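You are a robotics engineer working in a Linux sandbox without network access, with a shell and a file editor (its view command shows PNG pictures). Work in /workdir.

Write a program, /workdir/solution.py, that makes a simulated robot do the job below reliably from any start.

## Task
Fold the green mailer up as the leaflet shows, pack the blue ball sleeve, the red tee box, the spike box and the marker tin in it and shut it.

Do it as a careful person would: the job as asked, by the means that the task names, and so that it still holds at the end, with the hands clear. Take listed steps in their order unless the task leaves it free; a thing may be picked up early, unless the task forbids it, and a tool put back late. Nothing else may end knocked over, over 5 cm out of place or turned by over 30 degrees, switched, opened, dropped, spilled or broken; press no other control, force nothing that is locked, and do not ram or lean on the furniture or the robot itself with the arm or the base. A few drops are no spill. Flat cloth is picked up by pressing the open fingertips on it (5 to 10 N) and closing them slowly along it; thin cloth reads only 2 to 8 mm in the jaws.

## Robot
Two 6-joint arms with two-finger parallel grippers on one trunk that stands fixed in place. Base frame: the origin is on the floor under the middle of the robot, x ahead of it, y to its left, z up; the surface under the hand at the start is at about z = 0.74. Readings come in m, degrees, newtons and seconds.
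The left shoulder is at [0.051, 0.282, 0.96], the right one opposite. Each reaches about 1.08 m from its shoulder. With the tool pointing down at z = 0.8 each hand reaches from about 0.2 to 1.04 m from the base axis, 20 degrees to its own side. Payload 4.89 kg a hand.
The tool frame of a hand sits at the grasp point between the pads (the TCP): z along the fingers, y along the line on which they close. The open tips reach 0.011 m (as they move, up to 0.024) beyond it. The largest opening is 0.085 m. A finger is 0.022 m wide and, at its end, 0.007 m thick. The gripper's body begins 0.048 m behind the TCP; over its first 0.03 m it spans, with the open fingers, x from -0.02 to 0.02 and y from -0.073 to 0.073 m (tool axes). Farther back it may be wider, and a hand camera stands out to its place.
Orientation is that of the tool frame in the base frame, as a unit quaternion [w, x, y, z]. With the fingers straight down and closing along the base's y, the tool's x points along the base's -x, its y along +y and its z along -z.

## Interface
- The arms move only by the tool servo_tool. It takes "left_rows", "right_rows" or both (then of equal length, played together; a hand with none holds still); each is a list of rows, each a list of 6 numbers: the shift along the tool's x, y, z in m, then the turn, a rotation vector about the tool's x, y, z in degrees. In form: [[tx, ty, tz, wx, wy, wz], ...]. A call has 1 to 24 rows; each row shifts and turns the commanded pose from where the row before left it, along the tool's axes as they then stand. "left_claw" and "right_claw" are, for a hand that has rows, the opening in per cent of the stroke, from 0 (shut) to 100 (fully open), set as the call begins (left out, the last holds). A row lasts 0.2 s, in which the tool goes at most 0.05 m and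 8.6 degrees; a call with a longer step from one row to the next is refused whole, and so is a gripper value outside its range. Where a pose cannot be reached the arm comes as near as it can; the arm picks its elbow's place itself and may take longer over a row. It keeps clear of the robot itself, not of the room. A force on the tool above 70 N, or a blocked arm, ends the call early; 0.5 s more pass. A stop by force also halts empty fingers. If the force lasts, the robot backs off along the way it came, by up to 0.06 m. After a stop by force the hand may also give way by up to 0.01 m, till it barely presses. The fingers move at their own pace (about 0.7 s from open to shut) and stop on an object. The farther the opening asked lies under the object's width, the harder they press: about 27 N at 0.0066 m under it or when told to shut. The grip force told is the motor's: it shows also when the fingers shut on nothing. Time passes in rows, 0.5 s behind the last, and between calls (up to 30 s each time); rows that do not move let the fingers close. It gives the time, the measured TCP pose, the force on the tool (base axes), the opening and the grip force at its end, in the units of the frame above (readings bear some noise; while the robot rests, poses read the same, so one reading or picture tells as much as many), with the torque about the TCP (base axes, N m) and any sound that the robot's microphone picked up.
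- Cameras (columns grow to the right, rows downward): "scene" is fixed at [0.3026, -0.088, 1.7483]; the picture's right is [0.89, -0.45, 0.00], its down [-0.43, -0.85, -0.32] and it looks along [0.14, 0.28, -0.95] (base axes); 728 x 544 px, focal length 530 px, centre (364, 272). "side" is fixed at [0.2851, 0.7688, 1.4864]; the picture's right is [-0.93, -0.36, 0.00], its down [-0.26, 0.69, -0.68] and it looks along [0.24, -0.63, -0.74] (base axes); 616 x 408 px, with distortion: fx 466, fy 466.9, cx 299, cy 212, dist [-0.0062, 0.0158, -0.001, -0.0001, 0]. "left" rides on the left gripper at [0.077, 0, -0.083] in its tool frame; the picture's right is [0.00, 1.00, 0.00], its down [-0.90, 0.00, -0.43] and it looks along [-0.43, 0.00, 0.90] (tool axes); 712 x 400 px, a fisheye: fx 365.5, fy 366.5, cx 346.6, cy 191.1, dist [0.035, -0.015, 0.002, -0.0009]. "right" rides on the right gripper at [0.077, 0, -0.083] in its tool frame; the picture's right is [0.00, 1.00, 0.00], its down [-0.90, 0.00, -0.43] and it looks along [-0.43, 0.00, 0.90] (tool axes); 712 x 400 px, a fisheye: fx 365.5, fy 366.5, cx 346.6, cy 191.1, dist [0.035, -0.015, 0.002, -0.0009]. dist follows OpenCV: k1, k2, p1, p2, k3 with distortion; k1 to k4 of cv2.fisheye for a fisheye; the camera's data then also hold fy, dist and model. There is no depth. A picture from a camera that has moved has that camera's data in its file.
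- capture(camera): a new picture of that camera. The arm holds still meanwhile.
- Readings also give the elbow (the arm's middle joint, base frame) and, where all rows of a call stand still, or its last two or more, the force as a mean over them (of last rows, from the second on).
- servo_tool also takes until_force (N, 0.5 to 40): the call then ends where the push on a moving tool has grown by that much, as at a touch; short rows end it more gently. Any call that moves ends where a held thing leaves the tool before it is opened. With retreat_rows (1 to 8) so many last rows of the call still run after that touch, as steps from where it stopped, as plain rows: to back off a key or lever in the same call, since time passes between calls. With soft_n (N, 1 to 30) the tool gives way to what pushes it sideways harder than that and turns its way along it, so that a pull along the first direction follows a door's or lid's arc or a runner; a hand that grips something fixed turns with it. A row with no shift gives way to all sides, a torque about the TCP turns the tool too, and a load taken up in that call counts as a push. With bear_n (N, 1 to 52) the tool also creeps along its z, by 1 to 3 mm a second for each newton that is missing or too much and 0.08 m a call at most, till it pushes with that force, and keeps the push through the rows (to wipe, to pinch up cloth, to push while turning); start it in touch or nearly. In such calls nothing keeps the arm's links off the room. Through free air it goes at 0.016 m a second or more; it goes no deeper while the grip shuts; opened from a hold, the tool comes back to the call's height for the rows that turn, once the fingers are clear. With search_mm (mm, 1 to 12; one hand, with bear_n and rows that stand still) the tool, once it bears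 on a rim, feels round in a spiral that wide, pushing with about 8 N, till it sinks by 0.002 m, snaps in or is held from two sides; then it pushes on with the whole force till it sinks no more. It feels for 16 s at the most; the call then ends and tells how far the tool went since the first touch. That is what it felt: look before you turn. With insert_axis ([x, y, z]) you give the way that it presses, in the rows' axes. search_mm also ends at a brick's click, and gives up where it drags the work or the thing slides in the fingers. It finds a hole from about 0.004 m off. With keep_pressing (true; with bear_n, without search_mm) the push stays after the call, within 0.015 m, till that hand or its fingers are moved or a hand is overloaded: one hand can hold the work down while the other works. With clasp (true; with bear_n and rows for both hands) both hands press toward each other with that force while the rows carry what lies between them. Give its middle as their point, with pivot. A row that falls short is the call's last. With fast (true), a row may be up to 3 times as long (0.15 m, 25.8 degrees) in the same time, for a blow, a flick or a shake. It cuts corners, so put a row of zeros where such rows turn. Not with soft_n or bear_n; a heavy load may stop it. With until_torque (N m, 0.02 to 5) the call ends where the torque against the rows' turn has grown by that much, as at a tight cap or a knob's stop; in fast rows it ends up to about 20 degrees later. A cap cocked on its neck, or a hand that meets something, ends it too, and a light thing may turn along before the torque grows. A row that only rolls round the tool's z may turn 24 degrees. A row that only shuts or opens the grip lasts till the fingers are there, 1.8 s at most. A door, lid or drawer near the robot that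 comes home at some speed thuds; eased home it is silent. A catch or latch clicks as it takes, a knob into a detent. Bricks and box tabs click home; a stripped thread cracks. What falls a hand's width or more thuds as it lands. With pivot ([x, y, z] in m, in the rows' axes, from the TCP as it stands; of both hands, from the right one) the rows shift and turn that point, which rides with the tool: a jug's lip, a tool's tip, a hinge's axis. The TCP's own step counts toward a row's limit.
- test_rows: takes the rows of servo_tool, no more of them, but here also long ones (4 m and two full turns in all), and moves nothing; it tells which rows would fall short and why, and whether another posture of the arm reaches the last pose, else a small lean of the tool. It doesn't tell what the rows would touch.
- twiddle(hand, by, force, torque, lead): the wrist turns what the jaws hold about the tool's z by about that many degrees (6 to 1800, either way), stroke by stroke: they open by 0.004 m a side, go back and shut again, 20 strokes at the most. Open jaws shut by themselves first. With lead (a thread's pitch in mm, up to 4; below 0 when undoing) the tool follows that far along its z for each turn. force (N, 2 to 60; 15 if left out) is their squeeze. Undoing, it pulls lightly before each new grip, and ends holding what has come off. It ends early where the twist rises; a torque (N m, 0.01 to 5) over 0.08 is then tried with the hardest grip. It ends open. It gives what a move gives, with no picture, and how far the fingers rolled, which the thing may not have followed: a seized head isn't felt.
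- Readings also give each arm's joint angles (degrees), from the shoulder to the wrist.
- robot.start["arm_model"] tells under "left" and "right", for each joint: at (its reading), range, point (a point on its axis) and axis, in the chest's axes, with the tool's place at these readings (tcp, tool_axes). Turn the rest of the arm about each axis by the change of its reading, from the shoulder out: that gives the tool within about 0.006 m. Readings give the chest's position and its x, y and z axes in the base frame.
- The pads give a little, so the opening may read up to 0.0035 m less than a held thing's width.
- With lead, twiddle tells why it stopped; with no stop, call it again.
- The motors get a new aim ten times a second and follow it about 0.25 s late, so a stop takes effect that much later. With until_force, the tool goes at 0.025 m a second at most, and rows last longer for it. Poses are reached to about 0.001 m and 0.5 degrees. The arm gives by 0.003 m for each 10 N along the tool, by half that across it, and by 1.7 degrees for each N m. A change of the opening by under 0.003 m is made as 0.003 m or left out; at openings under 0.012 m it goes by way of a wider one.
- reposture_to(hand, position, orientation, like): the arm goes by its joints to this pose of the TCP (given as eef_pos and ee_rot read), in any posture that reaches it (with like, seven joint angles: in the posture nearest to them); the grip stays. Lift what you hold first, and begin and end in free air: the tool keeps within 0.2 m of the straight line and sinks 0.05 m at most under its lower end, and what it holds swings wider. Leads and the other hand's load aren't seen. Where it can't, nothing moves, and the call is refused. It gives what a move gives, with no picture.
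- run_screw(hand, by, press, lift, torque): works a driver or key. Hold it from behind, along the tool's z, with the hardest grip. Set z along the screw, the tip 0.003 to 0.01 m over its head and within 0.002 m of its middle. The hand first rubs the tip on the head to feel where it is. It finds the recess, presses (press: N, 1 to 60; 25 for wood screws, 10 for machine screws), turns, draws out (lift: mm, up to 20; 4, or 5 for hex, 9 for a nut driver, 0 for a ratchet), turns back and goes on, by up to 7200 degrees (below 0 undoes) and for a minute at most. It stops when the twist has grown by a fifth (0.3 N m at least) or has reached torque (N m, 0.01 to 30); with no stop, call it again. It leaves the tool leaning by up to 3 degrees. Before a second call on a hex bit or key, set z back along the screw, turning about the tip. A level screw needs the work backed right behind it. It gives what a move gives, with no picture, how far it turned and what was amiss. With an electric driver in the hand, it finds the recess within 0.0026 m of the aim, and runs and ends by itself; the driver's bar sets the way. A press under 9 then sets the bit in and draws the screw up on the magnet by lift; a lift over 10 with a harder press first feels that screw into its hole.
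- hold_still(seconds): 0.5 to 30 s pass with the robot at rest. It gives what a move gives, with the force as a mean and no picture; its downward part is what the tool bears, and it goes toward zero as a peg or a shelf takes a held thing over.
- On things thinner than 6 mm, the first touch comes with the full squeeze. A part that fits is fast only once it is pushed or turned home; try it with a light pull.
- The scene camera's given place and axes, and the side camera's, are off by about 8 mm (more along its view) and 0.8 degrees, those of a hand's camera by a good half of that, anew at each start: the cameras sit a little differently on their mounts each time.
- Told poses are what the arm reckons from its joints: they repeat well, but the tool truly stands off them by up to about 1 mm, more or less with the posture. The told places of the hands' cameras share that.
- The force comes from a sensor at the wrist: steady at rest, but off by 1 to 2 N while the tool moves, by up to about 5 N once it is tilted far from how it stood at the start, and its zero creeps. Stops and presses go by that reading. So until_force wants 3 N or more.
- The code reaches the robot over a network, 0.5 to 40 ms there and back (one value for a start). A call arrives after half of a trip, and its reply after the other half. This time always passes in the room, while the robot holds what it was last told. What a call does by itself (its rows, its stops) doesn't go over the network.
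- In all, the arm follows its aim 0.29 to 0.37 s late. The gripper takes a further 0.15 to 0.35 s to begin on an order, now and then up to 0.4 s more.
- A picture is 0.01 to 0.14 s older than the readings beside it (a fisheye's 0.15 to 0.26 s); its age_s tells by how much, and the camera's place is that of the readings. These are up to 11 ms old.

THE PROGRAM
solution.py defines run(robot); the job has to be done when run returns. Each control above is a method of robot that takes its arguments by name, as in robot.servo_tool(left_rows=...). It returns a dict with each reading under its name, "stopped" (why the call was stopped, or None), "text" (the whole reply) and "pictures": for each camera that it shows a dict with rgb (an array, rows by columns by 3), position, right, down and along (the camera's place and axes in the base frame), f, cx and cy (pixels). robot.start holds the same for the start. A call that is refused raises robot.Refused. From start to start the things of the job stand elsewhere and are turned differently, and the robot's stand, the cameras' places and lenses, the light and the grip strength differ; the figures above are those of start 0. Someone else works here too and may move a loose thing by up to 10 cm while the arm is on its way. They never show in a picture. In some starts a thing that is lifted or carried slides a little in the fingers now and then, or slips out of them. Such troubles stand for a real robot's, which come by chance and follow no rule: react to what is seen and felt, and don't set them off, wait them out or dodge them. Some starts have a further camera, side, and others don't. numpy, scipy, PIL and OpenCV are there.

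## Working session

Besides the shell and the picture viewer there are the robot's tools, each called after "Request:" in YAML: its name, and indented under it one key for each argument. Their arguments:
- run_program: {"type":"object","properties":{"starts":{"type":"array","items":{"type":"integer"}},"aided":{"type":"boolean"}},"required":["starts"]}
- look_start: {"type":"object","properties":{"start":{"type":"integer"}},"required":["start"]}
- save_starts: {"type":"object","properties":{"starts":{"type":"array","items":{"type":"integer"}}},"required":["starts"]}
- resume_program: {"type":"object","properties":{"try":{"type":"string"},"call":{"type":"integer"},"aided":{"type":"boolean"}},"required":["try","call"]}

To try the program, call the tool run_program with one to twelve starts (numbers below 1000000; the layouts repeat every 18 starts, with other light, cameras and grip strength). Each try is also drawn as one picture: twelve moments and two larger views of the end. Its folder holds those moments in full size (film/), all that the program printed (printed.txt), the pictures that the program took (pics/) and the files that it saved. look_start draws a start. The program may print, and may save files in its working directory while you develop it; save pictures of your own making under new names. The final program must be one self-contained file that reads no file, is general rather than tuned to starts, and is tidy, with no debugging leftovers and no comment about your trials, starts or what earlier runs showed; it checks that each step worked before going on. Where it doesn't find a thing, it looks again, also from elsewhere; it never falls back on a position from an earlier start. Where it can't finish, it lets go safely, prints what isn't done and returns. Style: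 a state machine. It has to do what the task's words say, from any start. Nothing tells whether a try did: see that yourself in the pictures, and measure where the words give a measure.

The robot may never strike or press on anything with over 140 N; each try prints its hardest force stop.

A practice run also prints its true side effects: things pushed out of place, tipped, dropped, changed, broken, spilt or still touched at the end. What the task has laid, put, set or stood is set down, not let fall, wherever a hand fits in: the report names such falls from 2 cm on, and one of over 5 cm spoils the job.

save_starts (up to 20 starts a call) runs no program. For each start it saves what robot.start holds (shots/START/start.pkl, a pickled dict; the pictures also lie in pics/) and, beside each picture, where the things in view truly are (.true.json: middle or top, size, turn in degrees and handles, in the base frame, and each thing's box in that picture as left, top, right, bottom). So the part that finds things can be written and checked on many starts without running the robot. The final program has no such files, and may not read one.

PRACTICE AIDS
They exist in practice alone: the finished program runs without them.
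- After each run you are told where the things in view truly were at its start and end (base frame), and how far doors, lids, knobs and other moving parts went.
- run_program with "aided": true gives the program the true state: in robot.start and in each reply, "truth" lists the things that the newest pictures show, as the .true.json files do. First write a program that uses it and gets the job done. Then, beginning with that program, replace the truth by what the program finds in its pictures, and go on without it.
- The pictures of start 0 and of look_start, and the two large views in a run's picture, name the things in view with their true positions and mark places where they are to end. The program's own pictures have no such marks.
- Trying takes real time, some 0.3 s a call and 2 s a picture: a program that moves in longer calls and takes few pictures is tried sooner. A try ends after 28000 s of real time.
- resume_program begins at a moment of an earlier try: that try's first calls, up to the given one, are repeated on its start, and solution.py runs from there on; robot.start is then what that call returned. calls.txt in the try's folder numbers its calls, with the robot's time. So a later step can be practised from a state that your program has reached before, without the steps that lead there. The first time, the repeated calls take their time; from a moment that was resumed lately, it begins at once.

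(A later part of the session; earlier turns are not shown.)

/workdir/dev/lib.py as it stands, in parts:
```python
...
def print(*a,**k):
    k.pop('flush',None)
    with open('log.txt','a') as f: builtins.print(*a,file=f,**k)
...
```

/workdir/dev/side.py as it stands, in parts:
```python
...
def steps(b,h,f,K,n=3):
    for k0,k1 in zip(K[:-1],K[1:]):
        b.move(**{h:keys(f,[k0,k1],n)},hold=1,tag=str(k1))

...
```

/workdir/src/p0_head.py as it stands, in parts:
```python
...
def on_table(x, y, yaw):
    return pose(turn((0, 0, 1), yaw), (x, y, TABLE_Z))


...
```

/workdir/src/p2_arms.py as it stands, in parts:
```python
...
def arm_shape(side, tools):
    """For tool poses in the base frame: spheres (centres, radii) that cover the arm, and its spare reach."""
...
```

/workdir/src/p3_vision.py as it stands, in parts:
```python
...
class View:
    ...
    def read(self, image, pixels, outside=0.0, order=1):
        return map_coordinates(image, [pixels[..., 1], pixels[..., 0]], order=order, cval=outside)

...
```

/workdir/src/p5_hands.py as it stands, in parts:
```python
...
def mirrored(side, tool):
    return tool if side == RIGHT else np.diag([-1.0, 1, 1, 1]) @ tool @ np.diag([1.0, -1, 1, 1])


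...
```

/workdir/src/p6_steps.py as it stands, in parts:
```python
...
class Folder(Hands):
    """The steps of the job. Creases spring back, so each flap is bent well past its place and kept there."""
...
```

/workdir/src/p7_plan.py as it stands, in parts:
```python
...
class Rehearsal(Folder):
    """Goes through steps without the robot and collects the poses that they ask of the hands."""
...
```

```bash
cd /workdir; cat src/p6_steps.py
```

```text
# ------------------------------------------------------------------ poses on the mailer

DOWN = attitude(0)
WATCH = tip_at((205, -15, 180), attitude(0, 26, 0), FULL_OPENING)

# Where a hand holds the mailer down: (u, v), attitude, opening, force.
SPOTS = {"back wall": ((20, 94), attitude(0, 22, 40), 0, 18),
         "floor": ((30, 18), attitude(0, 32, 15), 0, 17),
         "flap": ((195, 0), attitude(0, 10, 0), FULL_OPENING, 23),
         "inside": ((40, -1), attitude(-45, 12, -45), 0, 16)}

# The hand's lean, the way it leans and its camera's side, by the angle of the flap that it pushes.
EAR_HAND = {"back": [(-38, 40, 15, 0), (-15, 40, 0, 0), (10, 36, -10, -15), (35, 30, -30, -35),
                     (60, 24, -50, -60), (90, 20, -60, -80), (160, 20, -65, -90)],
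            "front": [(-38, 10, 0, -45), (90, 12, 0, -60), (160, 20, 25, -90)]}
WING_HAND = [(-12, 35, 55, 0), (20, 32, 40, -5), (45, 28, 25, -15), (70, 25, 5, -30),
             (95, 25, -15, -40), (120, 30, -30, -45), (140, 40, -35, -45), (165, 50, -40, -45)]

# prize: (how deep it is gripped, the camera's side, where it is set down: u, v, z).
# The sleeve is set down in the middle, where the gripper clears the walls, and pushed back from there.
PLACES = {SLEEVE.name: (15, 0, (0, 0, CARD)), SPIKES.name: (14, -90, (-14, -19, CARD)),
          TIN.name: (12, -90, (26, -19, CARD)), TEES.name: (7, 0, (-34, -18, CARD + SPIKES.height))}


def edge_pose(hinge, azimuth, point, lean=0.0):
    """Shut fingers outside a flap, with their inner bottom edge at (outward, up) from its hinge."""
    place = hinge + point[0] * heading(azimuth)
    return tip_at((*place, point[1]), attitude(azimuth, lean, azimuth), at=(-TIP_X, 0))


def flap_pose(folds, name, point, gap, lean, toward, camera):
    """Shut fingers whose tip stands `gap` off a flap's outer face, at that point of the flat blank."""
    frame, rotation = panel_frames(folds)[name], attitude(camera, lean, toward)
    return tip_at(apply(frame, (*point, -CARD / 2 - gap - tip_support(rotation, frame[:3, 2]))), rotation)


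def in_notch(corner, gap, height):
    """Shut fingers in the notch between a flat side wall and the ear behind (1) or before (-1) it."""
    return tip_at((149 + TIP_X + gap, corner * (57.5 + TIP_Y + gap), height), DOWN)


def end_grip(u, azimuth, lengths, angles, depth=6.0):
    """Fingers astride the last panel of a chain that starts at the back crease."""
    (out, up), slope = along_chain(lengths, angles, sum(lengths) - depth)
    return pose(attitude(0, 90 - slope, azimuth), (u, HALF_DEPTH + out * np.sign(azimuth), up))


def tuck_grip(u, back, lid, tuck, depth=5.0):
    return end_grip(u, 90, (BACK, LID, TUCK), (back, lid, tuck), depth)


def on_inner_wall(outer, rim, inner, along, gap=0.0):
    """(u, z) of a point that stands `gap` off the inner side wall's outer face."""
    point, _ = along_chain((OUTER, RIM, INNER), (outer, rim, inner), OUTER + RIM + along, CARD / 2 + gap)
    return point + (HALF_WIDTH, 0)


def astride(inner_tip, lean, opening):
    """Open fingers across a side wall, with the inner one's pad at (u, z)."""
    u, z = inner_tip + opening / 2 * heading(-lean)
    return tip_at((u, 0, z), attitude(-90, lean, 0), opening)


# ------------------------------------------------------------------ the folding and packing

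class Folder(Hands):
    """The steps of the job. Creases spring back, so each flap is bent well past its place and kept there."""

    def fold(self, name):
        return self.mailer.folds.get(name, 0.0)

    def look(self, expected=None):
        raise NotImplementedError

    def leave(self, paths):
        """Leave by these paths for the places beside the mailer from which the hands' cameras see it."""
        self.holds.update(dict.fromkeys(paths))
        self.move(paths)
        self.move({side: [WATCH] for side in paths}, dict.fromkeys(paths, FULL_OPENING))

    def carry(self, goal):
        """Move both hands, and the mailer that they hold, to the goal's place."""
        shifts = [blend(self.frame, goal.frame, k / 4) @ inverse(self.frame) for k in range(1, 5)]
        self.mailer, self.frame = goal, goal.frame
        self.follow({side: [shift @ aim for shift in shifts] for side, aim in self.aims.items()}, {}, step=15)

    def hover(self, spot, height):
        place, rotation, opening, _ = SPOTS[spot]
        return tip_at((*place, height), rotation, opening)

    def hold(self, side, spot, by=()):
        """Hold the mailer down at that spot, unless the hand does so already."""
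        if self.holds[side] != spot:
            place, rotation, opening, force = SPOTS[spot]
            self.holds[side] = None
            self.go(side, [self.raised(side, 60), *by, self.hover(spot, 100)], opening)
            self.press(side, (*place, CARD), rotation, opening, force)
            self.holds[side] = spot

    def nick(self, side, hinge, azimuth, length, tighter):
        """Lift a flap that lies flat by pressing a finger against its cut edge, till its crease takes a set."""
        def at(out, up):
            return edge_pose(hinge, azimuth, (out, up), -3.5)

        def pushing():
            return (self.force(side) - idle)[:2] @ heading(azimuth)

        def lifted(angle):
            radius = length - give - tighter * min(angle / 40, 1)
            return at(*((reach + give - length, CARD / 2) + radius * heading(angle) + 1.9 * heading(angle - 90)))

        for _ in range(3):
            self.go(side, [at(length + 10, 30), at(length + 10, 4)], 0)
            idle, reach = self.force(side), length - 0.5
            self.go(side, [at(length + 7, -0.4), at(reach, -0.4)], step=4)
            for _ in range(5):
                if pushing() > 6.5:
                    break
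                reach -= min(2.5, (8.5 - pushing()) / 3.5)
                self.go(side, [at(reach, -0.4)])
            self.require(pushing() > 4, "the finger found no edge")
            give = pushing() / 3.5
            self.go(side, sweep(lifted, [0, 30], 11))
            if pushing() > 3.5:
                break
            self.go(side, [shifted(self.aim(side), *(12 * heading(azimuth)), 10)])
        self.require(pushing() > 3.5, "the edge slips off the finger")
        out, up = (length + 10) * heading(52) + (0, CARD / 2)
        self.go(side, sweep(lifted, [30, 58], 9) + [at(out, up), at(length + 14, up)])

    def scoop(self, side, u, azimuth, length, keys):
        """Raise the edge of panels that hang on the back crease with the far one of the open fingers."""
        opening, way = 64, np.sign(azimuth)

        def under(angle, lean, depth):
            (out, up), _ = along_chain([length], [angle], off=CARD / 2)
            return tip_at((u, HALF_DEPTH + way * out, up), attitude(0, lean, azimuth), opening,
                          at=(0, -way * opening / 2)) @ pose(position=(0, 0, depth))

        beside = shifted(under(*keys[0]), dv=10 * way)
        self.go(side, [shifted(beside, dz=80), beside, under(*keys[0])], opening)
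        self.go(side, sweep(under, keys, 5))

    def cage(self, goal, corner):
        """Slide the flat blank between two fingers that stand in opposite notches of its outline."""
        def fingers(*stations):
            return {side: [in_notch(side * corner, gap, z) for gap, z in stations] for side in HAND}

        self.move(fingers((7, 80)), dict.fromkeys(HAND, 0))
        self.look()
        self.move(fingers((7, 80), (7, 6), (7, 0.4), (1.2, 0.4)))
        self.carry(goal)
        self.move(fingers((7, 0.4), (7, 80)))

    def crease_back(self):
        """Bend the back crease from the front, where little force is needed, and stand the front wall up."""
        def grip(tilt, front):
            return end_grip(25, -90, (2 * HALF_DEPTH, FRONT), (tilt, front), 7)

        hinge, length = (25, HALF_DEPTH), 2 * HALF_DEPTH + FRONT
        self.move({RIGHT: [self.hover("back wall", 100)], LEFT: [edge_pose(hinge, -90, (length + 10, 70))]},
                  dict.fromkeys(HAND, 0))
        self.look()
        self.hold(RIGHT, "back wall")
        if self.fold("tilt") + self.fold("back") < 9:
            self.nick(LEFT, hinge, -90, length, 3)
        self.scoop(LEFT, 25, -90, length, [(8, 10, 12), (25, 20, 20), (66, 20, 27)])
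        self.grip(LEFT, grip(70, 0), CARD)
        self.wait(2)
        self.go(LEFT, sweep(grip, [(70, 0), (34, 56)], 6))
        self.holds[RIGHT] = None
        self.go(RIGHT, [shifted(self.aim(RIGHT), 30, 10, 40), shifted(self.aim(RIGHT), 110, -20, 130)])
        self.go(LEFT, sweep(grip, [(34, 56), (0, 90)], 5))
        self.hold(RIGHT, "floor")
        self.go(LEFT, sweep(grip, [(0, 90), (0, 65)], 3))
        self.release(LEFT, 50)
        self.leave({LEFT: [self.aim(LEFT) @ pose(position=(0, 0, -60))]})
        self.look({"tilt": 0, "back": 26, "front": 42})
        self.require(self.fold("back") > 12 and self.fold("front") > 15, "the first creases took no set")

    def raise_front(self):
        def by_edge(angle, drop):
            return edge_pose(hinge, -90, along_chain([FRONT], [angle], off=CARD / 2)[0] - (0, drop))

        def by_face(angle, along, lean):
            return edge_pose(hinge, -90, along_chain([FRONT], [angle], along, CARD / 2)[0], lean)

        hinge = (30, -HALF_DEPTH)
        self.hold(RIGHT, "floor")
        self.go(LEFT, [edge_pose(hinge, -90, (74, 100)), edge_pose(hinge, -90, (70, 14))]
                + sweep(by_edge, [(25, 16), (90, 14)], 5) + sweep(by_face, [(90, 51, 0), (156, 53, 0)], 7), 0)
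        since = self.reading["t"]
        self.holds[RIGHT] = None
        self.go(RIGHT, [self.hover("floor", 90), self.hover("flap", 100)], FULL_OPENING)
        self.look({"front": 152, "left front ear": -50, "right front ear": -50})
        self.hold(RIGHT, "flap")
        self.wait(9 - (self.reading["t"] - since))
        path = sweep(by_face, [(156, 53, 0), (80, 56, 5)], 6)
        self.go(LEFT, path)
        self.leave({LEFT: [shifted(path[-1], 0, -10, 80)]})
        self.look({"front": 90, "left front ear": -28, "right front ear": -28})
        self.require(self.fold("front") > 72, "the front wall does not stand")

    def raise_back(self):
        """Swing the back wall over by the tuck flap, and press it down with the other hand."""
        def tuck(*angles):
            return tuck_grip(10, *angles)

        def on_wall(angle, gap):
            (out, up), _ = along_chain([BACK], [angle], 52, CARD / 2 + gap)
            return tip_at((55, HALF_DEPTH + out, up), attitude(0, 15, 0), at=(-TIP_X, TIP_Y))

        self.hold(RIGHT, "flap")
        start = np.clip(self.fold("back") - 7, 10, 70)
        self.scoop(LEFT, 10, 90, BACK + LID + TUCK, [(start, 10, 14), ((start + 84) / 2, 16, 17), (84, 4, 29)])
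        self.grip(LEFT, tuck(88, 1, 1), CARD)
        self.go(LEFT, sweep(tuck, [(88, 1, 1), (105, 6, -16), (138, 6, -39)], 4))
        above = shifted(on_wall(135, 0), dz=70)
        self.holds[RIGHT] = None
        self.go(RIGHT, [self.hover("flap", 120), above, on_wall(135, 8)], 0)
        self.move({RIGHT: sweep(on_wall, [(135, 8), (156, 0)], 5), LEFT: sweep(tuck, [(138, 6, -39), (149, -13, -28)], 5)})
        self.wait(9)
        self.move({RIGHT: sweep(on_wall, [(156, 0), (135, 8)], 3) + [above],
                   LEFT: sweep(tuck, [(149, -13, -28), (135, 3, -33)], 3)})
        self.hold(RIGHT, "flap", [self.hover("flap", 120)])
        self.go(LEFT, sweep(tuck, [(135, 3, -33), (92, 2, 11), (92, 0, -2)], 4))
        self.release(LEFT, 50)
        self.leave({LEFT: [tuck_grip(10, 92, 0, -2, -45), tuck_grip(190, 92, 0, -2, -45)]})
        self.look({"back": 88, "lid": 0, "tuck": 0, "left back ear": -12, "right back ear": -12})
        self.require(self.fold("back") > 72, "the back wall does not stand")

    def turn_flap(self, side, name, at, start, entry, leave):
        """Sweep a flap round its crease from outside, keep it overbent, and let it come back."""
        before = shifted(at(start, 10), *entry)
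        self.go(side, [shifted(before, 20, 0, 60), before, at(start, 10)], 0)
        self.go(side, sweep(at, [(start, 0), (159, 0)], 16))
        self.wait(8)
        path = sweep(at, [(159, 0), (88, 6)], 5)
        self.go(side, path + [shifted(path[-1], *leave)])
        self.leave({side: [self.raised(side, 120)]})
        self.look({name: 91})

    def fold_ear(self, side, wall):
        def at(angle, gap):
            return flap_pose({wall: self.fold(wall), f"right {wall} ear": angle}, f"right {wall} ear",
                             (137.5, 84.5 if wall == "back" else -84.5), gap, *lookup(EAR_HAND[wall], angle))

        name = f"{HAND[side]} {wall} ear"
        if self.holds[side]:
            self.leave({side: [self.raised(side, 100)]})
        self.hold(-side, "flap")
        self.turn_flap(side, name, at, -34 if wall == "back" else -44, (30, 0, 25), (35, 0, 0))
        self.require(self.fold(name) > 65, f"the {name} sticks out")

    def square_walls(self):
        """Push the front and back walls upright again after the ears have eased them outward."""
        def at(*points):
            return [tip_at(point, DOWN) for point in points]

        def behind(*points):
            return [tip_at(point, attitude(0, 20, 0)) for point in points]

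        self.hold(LEFT, "flap")
        self.go(RIGHT, at((20, -102, 110), (20, -102, 52)), 0)
        self.go(RIGHT, at((20, -62.5, 52)), step=8, rest=1)
        self.go(RIGHT, at((20, -95, 52), (20, -100, 110)) + behind((205, -60, 200), (205, 140, 215), (60, 140, 215)))
        self.go(RIGHT, behind((60, 37, 215)), step=14, rest=1)
        self.go(RIGHT, behind((60, 110, 215), (205, 110, 215)))
        self.leave({RIGHT: [self.aim(RIGHT)], LEFT: [self.hover("flap", 100)]})
        self.look({"front": 90, "back": 88, "tuck": 5})
        self.require(min(self.fold("front"), self.fold("back")) > 80, "the front and back walls lean outward")

    def grip_wall(self):
        """Hold the box by its latched right wall."""
        if self.holds[RIGHT] != "grip":
            wall = tip_at((97.3, 0, 35), attitude(-90), 9)
            self.go(RIGHT, [shifted(wall, dz=70), wall], 32)
            self.grip(RIGHT, wall, 9.6)

    def fold_side(self, side):
        """Bend the three creases of a side wall one by one, then squeeze it till its tabs drop into the floor."""
        def pushing(outer, rim, inner, along, gap, drop, lean):
            u, z = on_inner_wall(outer, rim, inner, along, gap)
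            return edge_pose((0, -8), 0, (u, max(z - drop, 1.5)), lean)

        def folding(outer, rim, inner, lean, gap):
            return astride(on_inner_wall(outer, rim, inner, 40, gap), lean, opening)

        def closing(rim, inner, along, height):
            tip = on_inner_wall(90, rim, inner, along)
            out, up = (102.3, height) - tip
            return tip, max(0, np.degrees(np.arctan2(-up, out))), np.hypot(out, up)

        hand, hinge = HAND[side], (HALF_WIDTH + OUTER + RIM, 0)
        if side == RIGHT:
            self.hold(LEFT, "inside", [shifted(self.hover("inside", 110), 160, -80), shifted(self.hover("inside", 110), 0, -70)])
        else:
            self.grip_wall()
        self.look()
        self.go(side, [edge_pose(hinge, 0, (INNER + 10, 110))], 0)
        self.nick(side, hinge, 0, INNER, 1.5)

        self.go(side, [edge_pose((0, -8), 0, (250, 8))]
                + sweep(pushing, [(outer, 8, inner, INNER, -1, drop, 0) for outer, inner, drop in
                                  ((0, 12, 16), (0, 27, 20), (5, 44, 20), (15, 54, 20), (28, 54, 20))], 3))
        keys = [(28, 8, 54, 45.5, -1, 0, 0), (60, 8, 56, 45.5, 0, 0, 0), (92, 8, 56, 45.5, 0, 0, 0)]
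        self.go(side, sweep(pushing, keys, 4), rest=10)
        self.go(side, sweep(pushing, [keys[-1], (60, 8, 36, 45.5, 0, 0, 0), (40, 8, 25, 45.5, 10, 0, 0)], 3))

        keys = [(46, 0, 30, 11, 0, 0, 25), (90, 4, 38, 11, 0, 0, 5), (91, 30, 45, 11, 0, 0, -8),
                (91, 60, 45, 11, 0, 0, -15), (91, 80, 45, 11, 0, 0, -18)]
        self.go(side, [pushing(46, 0, 30, 11, 22, 0, 25), pushing(*keys[0])] + sweep(pushing, keys, 3))
        for _ in range(4):
            height = self.tip(side)[2]
            if height > 69.9:
                self.go(side, [shifted(self.aim(side), dz=-min(3, 1.3 * (height - 69.3)))])
        self.wait(2)
        self.go(side, sweep(pushing, [(91, 90, 45, 11, 0, 0, -18), (88, 55, 35, 11, 2, 0, -5),
                                      (60, 45, 30, 11, 8, 0, 0), (45, 40, 30, 11, 25, 0, 0)], 2))

        _, lean, opening = closing(53, 41, 40, 29)
        self.go(side, [self.raised(side, 130), folding(50, 48, 33, 50, 50), folding(50, 48, 33, 50, 12)], opening)
        self.go(side, sweep(folding, [(50, 48, 33, 50, 12), (50, 48, 33, 50, 0), (70, 50, 35, 46, 0),
                                      (90, 53, 41, lean, 0)], 3))
        for key in ((68, 47, 40, 29), (75, 55, 42, 28), (80, 64, 46, 25), (82, 73, 50, 22), (82, 82, 52, 20)):
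            tip, lean, opening = closing(*key)
            self.go(side, [astride(tip, lean, opening)], opening)
        for inner, opening in ((85.2, 17), (89.2, 13), (92.2, 10), (94, 7)):
            self.go(side, [astride((inner, 19), 0, opening)], opening, rest=1)
        squeezed = self.opening(side)
        self.release(side, 16)
        self.go(side, [self.raised(side, 90)])
        self.require(squeezed < 11.5, f"the {hand} wall does not close")
        self.press(side, (97, 0, 70), attitude(-90), 0, 17)
        self.leave({each: [self.raised(each, 115)] for each in {side, LEFT}})
        self.look({f"{hand} outer": 90, f"{hand} rim": 81, f"{hand} inner": 99})
        self.require(self.fold(f"{hand} outer") > 82, f"the {hand} wall does not stay up")

    def open_lid(self):
        """Bend the lid back out of the way, which also creases the tuck flap."""
        def tuck(lid, flap, depth=5):
            return tuck_grip(30, 89, lid, flap, depth)

        self.grip_wall()
        seen = tuck_grip(30, self.fold("back"), self.fold("lid"), self.fold("tuck"))
        clear = seen @ pose(position=(0, 0, -65))
        self.go(LEFT, [shifted(clear, 170), clear, seen], 60)
        self.grip(LEFT, seen, CARD)
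        self.go(LEFT, sweep(tuck, [(self.fold("lid"), self.fold("tuck")), (-51, 95)], 8))
        self.wait(6)
        self.go(LEFT, sweep(tuck, [(-51, 95), (-24, 52)], 4))
        self.release(LEFT, 40)
        self.release(RIGHT, 30)
        self.move({LEFT: [tuck(-24, 52, -50)], RIGHT: [shifted(self.aim(RIGHT), 0, -20, 0)]})
        self.leave({LEFT: [shifted(self.aim(LEFT), 170)], RIGHT: [self.raised(RIGHT, 110)]})
        self.look({"lid": -25, "tuck": 52})
        self.require(self.fold("lid") < -12, "the lid does not stay back")

    def put(self, prize):
        """Set the gripped prize down in the box, and push it aside where the next one needs room."""
        depth, camera, (u, v, floor) = PLACES[prize.name]
        width = prize.length if camera else prize.width
        height = floor + prize.height - depth

        def at(u, v, z):
            return tip_at((u, v, z), attitude(camera), width)

        self.go(RIGHT, [at(200, -70, 118), at(u, -30, 118), at(u, min(v, -4), 78 + prize.height - depth)], step=40)
        touched = self.go(RIGHT, [at(u, v, 62 + prize.height - depth), at(u, v, height - 6)], step=10, until_force=4)
        self.require(touched and self.tip(RIGHT)[2] < height + 12, f"the {prize.name} does not go down into the box")
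        self.release(RIGHT, width + 6)
        self.go(RIGHT, [self.raised(RIGHT, 70), at(u, -22, 110)])

    def nudge(self, start, end, height):
        """Push something along the box's floor with the shut fingers."""
        rotation = attitude(-90, 3, -90)
        self.go(RIGHT, [tip_at((*start, 100), rotation), tip_at((*start, 75), rotation)], 0)
        blocked = self.go(RIGHT, [tip_at((*start, height), rotation)], step=10, until_force=6)
        self.require(not blocked, "there is no room for the fingers beside a prize")
        self.go(RIGHT, [tip_at((*end, height), rotation)], step=8, rest=1)
        back = np.add(end, start) / 2
        self.go(RIGHT, [tip_at((*back, height), rotation), tip_at((*back, 110), rotation)])

    def fold_wing(self, side):
        def at(angle, gap):
            return flap_pose({"back": 89, "lid": -24, "right wing": angle}, "right wing", (132, 191), gap,
                             *lookup(WING_HAND, angle))

        name = f"{HAND[side]} wing"
        grip = tuck_grip(10, 89, -24, 52, 10) @ pose(turn((0, 1, 0), -25))
        clear = grip @ pose(position=(0, 0, -70))
        self.go(-side, [shifted(clear, 150), clear, grip], 60)
        self.grip(-side, grip, CARD)
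        self.turn_flap(side, name, at, -8, (45, 0, 15), (55, 0, 10))
        self.release(-side, 40)
        self.leave({-side: [clear, shifted(clear, 150)]})
        self.look({"lid": -24, "tuck": 52})
        self.require(self.fold(name) > 80, f"the {name} sticks out")

    def shut_lid(self):
        """Bring the lid down with the tuck flap squeezed inward between the fingers, and ease it in."""
        opening = 38

        def from_behind(lid, tuck, gap):
            (out, up), slope = along_chain((BACK, LID, TUCK), (89, lid, tuck), BACK + LID + 36, CARD / 2 + gap)
            corner = TIP_Y * np.clip((190 - slope) / 20, 0, 1)
            return tip_at((0, HALF_DEPTH + out, up), DOWN, opening, at=(0, opening / 2 + corner))

        def over_crease(lid, tuck, lean):
            """The pose astride the crease, and how far from it the rear finger rests on the lid."""
            crease, slope = along_chain((BACK, LID), (90, lid))
            span = opening * heading(lean) + CARD / 2 * (heading(slope + tuck - 90) - heading(slope - 90))
            on_tuck, on_lid = np.linalg.solve(-np.array([heading(slope + tuck), heading(slope)]).T, span)
            out, up = (crease + on_tuck * heading(slope + tuck) + CARD / 2 * heading(slope + tuck - 90)
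                       + opening / 2 * heading(lean))
            return tip_at((0, HALF_DEPTH + out, up), attitude(0, lean, -90), opening), on_lid

        first = from_behind(-24, 52, 18)
        self.go(LEFT, [shifted(first, 190, -40, 40), shifted(first, dz=50), first], opening - 2)
        self.go(LEFT, sweep(from_behind, [(-24, 52, 18), (-24, 52, 0), (0, 95, 0)], 4))
        keys = [(15, 112, 0), (30, 120, 0), (45, 124, 8), (57, 124, 17), (67, 123, 24)]
        self.go(LEFT, [over_crease(*keys[0])[0]], step=10)
        for pair in zip(keys, keys[1:]):
            self.go(LEFT, sweep(lambda *key: over_crease(*key)[0], pair, 3))
        along = BACK + LID - over_crease(*keys[-1])[1]
        for lid, lean, wider in ((73, 22, 41), (79, 16, 48), (85, 10, 62), (92, 8, 66)):
            (out, up), _ = along_chain((BACK, LID), (90, lid), along, CARD / 2)
            self.go(LEFT, [tip_at((0, HALF_DEPTH + out, up), attitude(0, lean, -90), wider, at=(0, -wider / 2))],
                    wider, step=3)
        self.wait(5)
        self.leave({LEFT: [self.raised(LEFT, 160)]})
        self.look({"lid": 88, "tuck": 92})
        self.require(self.fold("lid") > 78, "the lid springs open")

    def seat_lid(self):
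        self.go(LEFT, [tip_at((0, -40, 110), DOWN), tip_at((0, -40, 80), DOWN)], 0)
        self.go(LEFT, [tip_at((0, -40, 64), DOWN)], step=3, rest=2)
        self.wait(5)
        self.leave({LEFT: [self.raised(LEFT, 130)]})
        self.look({"lid": 90, "tuck": 90})
        self.require(self.fold("lid") > 84, "the lid does not stay down")
```

```bash
cd /workdir; cat dev/v0.py dev/v6.py dev/v5.py; ls dev runs | head -120; cat dev/lib.py | head -80
```

```text
import pickle,time,glob,sys,json
for f in sorted(glob.glob('/workdir/src/p[0-7]*.py')): exec(compile(open(f).read(),f,'exec'))
from PIL import Image
np.set_printoptions(precision=2,suppress=True,linewidth=200)
def tools_of(r): return {s:pose(Rotation.from_quat(np.roll(r[h+'_ee_rot'],-1)).as_matrix(),1000*np.array(r[h+'_eef_pos'])) for s,h in HAND.items()}
TN={'back wall':'back','front wall':'front','lid':'lid','tuck flap':'tuck'}
for h in ('left','right'): TN.update({h+' lid wing':h+' wing',h+' back ear':h+' back ear',h+' front ear':h+' front ear',h+' outer wall':h+' outer',h+' wall top':h+' rim',h+' inner wall':h+' inner'})
def true_mailer(tr):
    t=tr['green mailer']; m=Mailer(t['centre'][0]*1000,t['centre'][1]*1000,t['yaw'],{v:tr['green mailer '+k]['now'] for k,v in TN.items() if 'green mailer '+k in tr})
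    P=[];Q=[]
    for k,v in TN.items():
        if 'green mailer '+k in tr and ('wall' in k or k in('lid','tuck flap')) and 'pivot' in tr['green mailer '+k]:
            par,c,_,_=PANELS[v]; P.append((par,c)); Q.append(np.array(tr['green mailer '+k]['pivot'][:2])*1000)
    P=[p for p in P]; 
    if P:
        F=panel_frames(m.folds); A=np.array([apply(F[par],[*c,0])[:2] for par,c in P]+[[0,0]]); B=np.array(Q+[[m.x,m.y]])
        ok=np.linalg.norm(apply(m.frame,np.c_[A,0*A[:,0]])[:,:2]-B,axis=1)<4
        A,B=A[ok],B[ok]
        if ok.sum()>3:
            a,b=A-A.mean(0),B-B.mean(0); yaw=np.degrees(np.arctan2((a[:,0]*b[:,1]-a[:,1]*b[:,0]).sum(),(a*b).sum()))
            c=B.mean(0)-turn((0,0,1),yaw)[:2,:2]@A.mean(0); m=Mailer(c[0],c[1],m.yaw+np.clip(wrapped(yaw-m.yaw),-.5,.5),m.folds)
    return m
def err(m,t):
    d=apply(inverse(t.frame),[m.x,m.y,740]); return np.array([d[0],d[1],wrapped(m.yaw-t.yaw)])
def overlay(v,m,reach=3):
    im=np.clip(v.rgb,0,255).astype(np.uint8).copy(); im[v.hidden>0]=im[v.hidden>0]//2+np.array([60,0,60],np.uint8)
    fr=m.frames()
    for n,f in facing_outlines(fr,v.frame[:3,3]).items():
        for p in v.project(apply(fr[n],f)): cv2.circle(im,tuple(np.round(p).astype(int)),0,(0,0,255),-1)
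    for p in match_outline(v,m,reach)[2]: cv2.circle(im,tuple(np.round(p).astype(int)),1,(255,0,0),-1)
    return im
def sheet(ims,cols,h=400,path='/workdir/v/a.png'):
    w=int(h*712/400); out=[]
    for im in ims:
        s=min(h/im.shape[0],w/im.shape[1]); im=cv2.resize(im,None,fx=s,fy=s,interpolation=cv2.INTER_AREA); o=np.zeros((h,w,3),np.uint8); o[:im.shape[0],:im.shape[1]]=im[:h,:w]; out.append(o)
    while len(out)%cols: out.append(0*out[0])
    Image.fromarray(np.vstack([np.hstack(out[i:i+cols]) for i in range(0,len(out),cols)])).save(path)
exec(open('/workdir/dev/v0.py').read())
t0=time.time(); A=Rehearsal(FOLDING.values(),{}); print(len(A.kept),time.time()-t0,A.mailer.folds)
B=Rehearsal([Folder.open_lid,*[(lambda h,p=p:h.put(p)) for p in (SLEEVE,SPIKES,TIN,TEES)],*CLOSING.values()],A.mailer.folds); print(len(B.kept))
ims=[]
for st in map(int,sys.argv[1:]):
    s=pickle.load(open('/workdir/shots/%d/start.pkl'%st,'rb')); v=View('scene',s['pictures']['scene'],tools_of(s),{})
    m=search_mailer(v,Mailer(0,0,0),range(0,360,10)); m,seen,_=fit_mailer([v],m)
    P=[find_thing([v],replace(p,x=600,y=0),500) for p in (SLEEVE,TEES,SPIKES,TIN)]; P=[p for p,sc in P if sc>.95]
    b,sc=find_thing([v],replace(BOARD,x=np.median([p.x for p in P]),y=np.median([p.y for p in P])),120)
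    P=[p.resting_on(b) for p in P]
    T=Table(v,m,P+[b]); t0=time.time()
    cg=lambda c:{side:mirrored(side,in_notch(side*c,7,0))[None] for side in HAND}
    c=max((-1,1),key=lambda c:-shortfall(hand_margins(T,m.frame,cg(c)),[35,10,20]))
    g,gain=best_place(T,m,A,15,cg(c)); dt=time.time()-t0
    g2=replace(g,folds=A.mailer.folds); wall={LEFT:mirrored(LEFT,WATCH)[None],RIGHT:tip_at((97.3,0,35),attitude(-90),9)[None]}
    h,gain2=best_place(T,g2,B,70,wall)
    F=lambda m:'(%.0f %.0f %.0f)'%(m.x,m.y,m.yaw); M=lambda m,W:np.round(hand_margins(T,m.frame,W.poses))
    print(st,F(m),M(m,A),c,np.round(hand_margins(T,m.frame,cg(c))),'->',F(g),M(g,A),'%.0f'%gain,'|',M(g,B),'->',F(h),M(h,B),'%.0f'%gain2,'%.1fs'%dt)
    im=np.clip(plan_view(v,GRID)[0],0,255).astype(np.uint8); im[~plan_view(v,GRID)[1]]//=4
    for mm,col in ((g,(255,0,0)),(replace(h,folds=B.mailer.folds),(0,0,255))):
        for n,f in mm.frames().items(): cv2.polylines(im,[np.round(cells(apply(f,EDGES[n][0]))).astype(np.int32)],True,col)
    ims.append(im[::-1,::-1][50:,70:370])
while len(ims)%6: ims.append(0*ims[0])
Image.fromarray(np.vstack([np.hstack(ims[i:i+6]) for i in range(0,len(ims),6)])).save('/workdir/v/a.png')
exec(open('/workdir/dev/v0.py').read())
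ims=[]
for st in range(18):
    s=pickle.load(open('/workdir/shots/%d/start.pkl'%st,'rb')); v=View('scene',s['pictures']['scene'],tools_of(s),{})
    m=search_mailer(v,Mailer(0,0,0),range(0,360,10)); m,seen,_=fit_mailer([v],m)
    P=[find_thing([v],replace(p,x=600,y=0),500) for p in (SLEEVE,TEES,SPIKES,TIN)]; P=[p for p,sc in P if sc>.95]
    b,sc=find_thing([v],replace(BOARD,x=np.median([p.x for p in P]),y=np.median([p.y for p in P])),120)
    P=[p.resting_on(b) for p in P]; t0=time.time()
    T=Table(v,m,P+[b]); print(st,'%.2f'%seen,'%.2f'%sc,[p.base for p in P],'%.1f'%(time.time()-t0))
    im=np.clip(plan_view(v,GRID)[0],0,255).astype(np.uint8); im[~plan_view(v,GRID)[1]]//=4
    h=T.heights; im[h>0]=(im[h>0]*.5+np.c_[np.full((h>0).sum(),127),np.clip(h[h>0]/3,0,127),0*h[h>0]]).astype(np.uint8)
    im[abs(T.inside)<5]=(0,0,255); ims.append(im[::-1,::-1][20:,40:400])
Image.fromarray(np.vstack([np.hstack(ims[i:i+6]) for i in (0,6,12)])).save('/workdir/v/a.png')
dev:
aa.py
cam.py
e1.py
e10.py
e11.py
e12.py
e13.py
e14.py
e15.py
e16.py
e17.py
e18.py
e19.py
e2.py
e20.py
e21.py
e22.py
e22_ok.py
e23.py
e24.py
e25.py
e3.py
e4.py
e5.py
e6.py
e7.py
e8.py
e9.py
ear_s2.py
ear_search.py
feas.py
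film.py
geo.py
layouts.pkl
lib.py
mk.sh
mock.py
model.py
mont.py
off.py
prim.py
side.py
t1.py
t2.py
t3.py
t4.py
t5.py
v0.py
v1.py
v2.py
v3.py
v4.py
v5.py
v6.py
wing_s.py

runs:
002_start4
003_start4
004_start4
005_start4
006_start4
007_start4
008_start4
009_start4
010_start4
011_start4
012_start4
013_start4
014_start4
015_start4
016_start4
017_start4
018_start4
019_start4
020_start4
021_start4
022_start4
023_start4
024_start4
025_start4
026_start4
027_start4
028_start4
029_start22
029_start4
029_start40
030_start22
030_start4
030_start40
030_start58
031_start4
032_start4
033_start4
034_start4
035_start4
036_start4
037_start4
038_start4
039_start4
040_start4
041_start4
042_start4
042_start8
043_start4
044_start4
045_start4
046_start15
046_start28
046_start8
046_start9
047_start1
047_start10
047_start15
047_start16
047_start22
047_start3
047_start4
047_start9
import numpy as np, time, json, pickle, os
from scipy.spatial.transform import Rotation as Rot
np.set_printoptions(precision=1,suppress=True,linewidth=200)
def quat_R(q): return Rot.from_quat([q[1],q[2],q[3],q[0]]).as_matrix()
def rot(ax,d):
    ax=np.array(ax,float); return Rot.from_rotvec(ax/np.linalg.norm(ax)*d,degrees=True).as_matrix()
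def Rz(d): return rot([0,0,1],d)
def Ry(d): return rot([0,1,0],d)
def Rx(d): return rot([1,0,0],d)
def T(R=np.eye(3),p=(0,0,0)):
    M=np.eye(4); M[:3,:3]=R; M[:3,3]=p; return M
def inv(M): return T(M[:3,:3].T,-M[:3,:3].T@M[:3,3])
def lerp(A,B,s):
    w=Rot.from_matrix(A[:3,:3].T@B[:3,:3]).as_rotvec()
    return T(A[:3,:3]@Rot.from_rotvec(w*s).as_matrix(),A[:3,3]*(1-s)+B[:3,3]*s)
def dist(A,B):
    return np.linalg.norm(A[:3,3]-B[:3,3]), np.degrees(Rot.from_matrix(A[:3,:3].T@B[:3,:3]).magnitude())
def reach(w):  # mm beyond the TCP at opening w mm
    return 24-(56.9-np.sqrt(57.15**2-(w/2-5.4)**2))
def ori(cam,lean=0,toward=0):
    """fingers down, camera side (tool x) at azimuth cam; wrist leaned by `lean` toward azimuth `toward` (mailer frame)"""
    R=Rz(cam)@np.diag([1.,-1,-1])
    a=np.radians(toward)
    return rot([-np.sin(a),np.cos(a),0],lean)@R
def tip(p,R,at=(0,0),w=0):
    """TCP pose (mm, mailer frame) that puts tip point `at` (tool x,y) at p"""
    return T(R,np.array(p,float)-R@np.array([at[0],at[1],reach(w)]))
def low(R,w=0):
    """height of tip centre over lowest tip corner"""
    return abs(R[2,0])*11+abs(R[2,1])*(w/2+7)
SH={'back wall':'B','front wall':'F','lid':'lid','tuck flap':'tuck','left lid wing':'wL','right lid wing':'wR','left back ear':'eBL','right back ear':'eBR','left front ear':'eFL','right front ear':'eFR','left outer wall':'oL','right outer wall':'oR','left wall top':'tL','right wall top':'tR','left inner wall':'iL','right inner wall':'iR'}
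HANDS=('left','right')
class Bot:
    def __init__(s,robot):
        s.robot=robot; s.r=robot.start; s.truth={}; s.note(s.r)
        s.cmd={h:s.meas(h) for h in HANDS}
        s.M=np.eye(4); s.n=0; s.watch=[]; s.last={}
        s.sync()
    def note(s,r):
        s.now={t['name']:t for t in r.get('truth',[])}
        s.truth.update(s.now)
    def sync(s):
        t=s.truth.get('green mailer')
        if t: s.M=T(Rz(t['yaw']),[t['centre'][0]*1000,t['centre'][1]*1000,740])
    def meas(s,h): return T(quat_R(s.r[h+'_ee_rot']),np.array(s.r[h+'_eef_pos'])*1000)
    def cur(s,h): return inv(s.M)@s.cmd[h]
    def act(s,h): return inv(s.M)@s.meas(h)
    def tipnow(s,h,at=(0,0)):
        return (s.act(h)@np.array([at[0],at[1],reach(s.r[h+'_gripper_width']*1000),1]))[:3]
    def force(s,h): return s.M[:3,:3].T@np.array(s.r[h+'_contact_force'])
    def angles(s):
        o=[]
        for n,k in SH.items():
            t=s.now.get('green mailer '+n)
            if t and abs(t['now']-s.last.get(k,0))>=1.5: o.append('%s=%.0f'%(k,t['now'])); s.last[k]=t['now']
            if not t and k in s.watch: o.append(k+'?')
        t=s.now.get('green mailer')
        if t:
            p=(inv(s.M)@np.append(np.array(t['centre'])*1000,1))[:3]
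            o.append('| %.0f %.0f %.0f y%.0f t%s'%(*p,t['yaw']-np.degrees(np.arctan2(s.M[1,0],s.M[0,0])),t.get('tilt')))
        return ' '.join(o)
    def log(s,tag,hs=HANDS):
        x=[l for l in s.r['text'].split('\n') if not l.startswith(('t:','left_','right_','chest','left joints','right joints','stops so'))]
        x=['(%s%.0f)'%(h[0],np.linalg.norm(s.force(h))) for h in HANDS if h not in hs and np.linalg.norm(s.force(h))>2.5]+x
        print('#%d'%s.n,tag,'t%.0f'%s.r['t'],*['%s %s F%s w%.1f g%.0f'%(h[0].upper(),s.tipnow(h),s.force(h),s.r[h+'_gripper_width']*1000,s.r[h+'_finger_force']) for h in hs],s.angles(),*[l[:160] for l in x],flush=True)
    def move(s,left=None,right=None,lw=None,rw=None,step=40,turn=8,tag='',hold=0,**kw):
        P={h:([p] if isinstance(p,np.ndarray) else list(p)) for h,p in (('left',left),('right',right)) if p is not None}
        for h,w in (('left',lw),('right',rw)):
            if w is not None and h not in P: P[h]=[s.cur(h)]
        n=max(len(p) for p in P.values())
        for h in P: P[h]=[s.cmd[h]]+[s.M@p for p in P[h]]+[s.M@P[h][-1]]*(n-len(P[h]))
        Q={h:[] for h in P}
        for i in range(n):
            k=int(max([1]+[np.ceil(max(d/step,a/turn)-1e-6) for d,a in (dist(P[h][i],P[h][i+1]) for h in P)]))
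            for h in P: Q[h]+=[lerp(P[h][i],P[h][i+1],(j+1)/k) for j in range(k)]
        for h in P: Q[h]+=[Q[h][-1]]*hold
        N=len(next(iter(Q.values())))
        for i in range(0,N,24):
            a={}
            for h in Q:
```

View /workdir/start0/pics/000_scene.png

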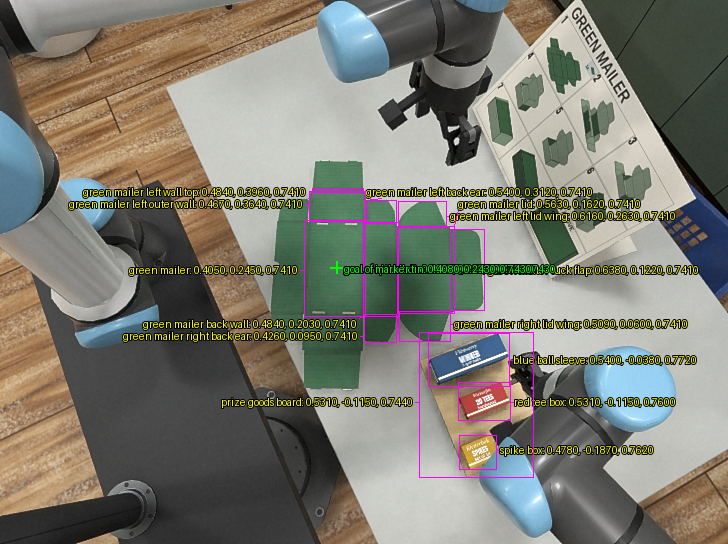

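```bash
cd /workdir; cat > dev/v7.py <<'EOF'
exec(open('/workdir/dev/v0.py').read())
# per step margins at several places
def per_step(steps,folds,places):
    R=Rehearsal([],folds); out=[]
    for name,step in steps.items():
        R.kept=[R.aims]; step(R); P={s:np.array([a[s] for a in R.kept]) for s in HAND}
        line='%-16s'%name
        for pl in places:
            fr=on_table(*pl); t={s:fr@P[s] for s in HAND}
            (L,rad,ls),(Rr,_,rs)=(arm_shape(s,t[s]) for s in (LEFT,RIGHT))
            d=np.linalg.norm(L[:,:,None]-Rr[:,None],axis=-1)-rad[:,None]-rad
            i=np.unravel_index(d.argmin(),d.shape)
            line+=' |%5.0f %4.0f %4.0f[%2d,%2d]'%(ls.min(),rs.min(),d.min(),i[1],i[2])
        print(line)
        out.append((name,P))
    return R,out
pl=[(429,252,-90),(405,245,-118),(351,211,-108),(490,170,-90),(600,200,-100)]
R,out=per_step(FOLDING,{},pl)
st={'open':Folder.open_lid,**{p.name:(lambda h,p=p:h.put(p)) for p in (SLEEVE,SPIKES,TIN,TEES)},**CLOSING}
R2,out2=per_step(st,R.mailer.folds,pl)
for name,P in out+out2:
    fr=on_table(*pl[0]); t=fr@P[LEFT]; _,_,ls=arm_shape(LEFT,t); i=ls.argmin()
    if ls[i]<25:
        T=mirrored(LEFT,P[LEFT][i]); print(name,i,len(ls),round(ls[i]),T[:3,3],'wrist',T[:3,3]-242*T[:3,2],'x',T[:3,0])
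EOF
python dev/v7.py
```

```text
back crease      |  -40  131   66[ 1, 0] |  -74  179   66[ 1, 0] |  -98  125   66[ 1, 0] |   53  142   66[ 1, 0] |  119   70   66[ 1, 0]
front wall       |   -2  262   52[ 0, 0] |   -7  255   52[ 0, 0] |  -44  204   52[ 0, 0] |   80  279   52[ 0, 0] |  140  200   52[ 0, 0]
back wall        |   -2  242   98[ 0, 0] |  -39  255   98[ 0, 0] |  -58  204   98[ 0, 0] |   98  264   98[ 0, 0] |   16  183   98[ 0, 0]
left back ear    |   50  314  217[ 0, 0] |   67  255  206[29, 4] |   25  204  217[ 0, 0] |  115  300  217[ 0, 0] |  140  296  217[ 0, 0]
left front ear   |   16  314  230[23,23] |   67  255  208[31, 2] |   -6  204  217[23,23] |   80  300  238[ 0, 0] |  140  296  238[ 0, 0]
right back ear   |  108  247  169[29, 4] |   67  172   90[29, 4] |   79  125  112[29, 4] |  155  238  217[ 0, 0] |  140  212  207[ 8, 2]
right front ear  |  121  247  175[31, 1] |   96  179   82[29, 4] |  110  125  111[31, 1] |  175  236  238[ 0, 0] |  171  217  234[ 8, 0]
square walls     |  108  154   72[28, 5] |   67  168   17[27, 4] |   79  125   20[28, 5] |  155  162  139[ 7, 0] |  140   95  124[ 7, 0]
right wall       |   -1  156   24[ 4, 3] |   35  129   23[ 6, 2] |  -23   83   24[ 4, 3] |   55  193   24[ 4, 3] |  140  100   24[ 4, 3]
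left wall        |   86  231   16[ 4, 4] |   67  179   16[ 4, 4] |   67  125   16[ 4, 4] |  145  242   16[ 4, 4] |  140  173   16[ 4, 4]
open             |   60  231   42[ 1, 3] |   67  179   42[ 1, 3] |   31  125   42[ 1, 3] |  123  242   42[ 1, 3] |  140  173   42[ 1, 3]
ball sleeve      |  108  142  135[28, 8] |   67  154  112[28, 5] |   79  125  102[31, 0] |  155  178  169[ 0, 5] |  140   87  169[ 0, 5]
spike box        |  108  138   86[31,32] |   67  141   55[31,32] |   79  198   35[31,32] |  155  177  155[ 0, 5] |  140   84  155[ 0, 5]
marker tin       |  108  138   94[31,32] |   67  143   58[31,32] |   79  199   43[31,32] |  155  177  156[ 0, 1] |  140   84  156[ 0, 1]
tee box          |  108  119  109[31,32] |   67  120   77[31,32] |   79  177   52[31,32] |  155  160  136[ 0, 1] |  140   66  136[ 0, 1]
right wing       |   67  119  -28[ 0, 2] |   42  122  -28[ 0, 2] |   41  125  -28[ 0, 2] |  128  142  -28[ 0, 2] |  138   66  -28[ 0, 2]
left wing        |   60  231  108[ 0, 0] |   67  179   78[26, 4] |   46  125  108[ 0, 0] |  121  230  108[ 0, 0] |   49  174  108[ 0, 0]
shut lid         |   36  247  170[ 1, 0] |    1  179  168[ 8, 0] |  -18  125  170[ 1, 0] |  135  242  170[ 1, 0] |  140  309  170[ 1, 0]
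seat lid         |   86  247  171[ 1, 0] |   67  179  158[ 8, 0] |   55  125  171[ 1, 0] |  154  242  171[ 1, 0] |  140  309  171[ 1, 0]
back crease 52 58 -40 [  25.   -106.37  108.44] wrist [  25.   -208.64  327.77] x [1. 0. 0.]
front wall 4 28 -2 [ 89.88 -99.33 145.83] wrist [ 124.4  -119.46  384.51] x [ 0.48 -0.86 -0.14]
back wall 22 41 -2 [ 10.   -96.62 164.47] wrist [  10.   -171.41  394.63] x [ 1. -0.  0.]
left front ear 5 16 16 [117.44 -97.75  53.13] wrist [159.46 -97.75 291.45] x [ 0.7  -0.71 -0.12]
right wall 4 69 -1 [123.53 -79.53 133.47] wrist [ 159.11 -115.11  370.18] x [ 0.69 -0.69 -0.21]
```

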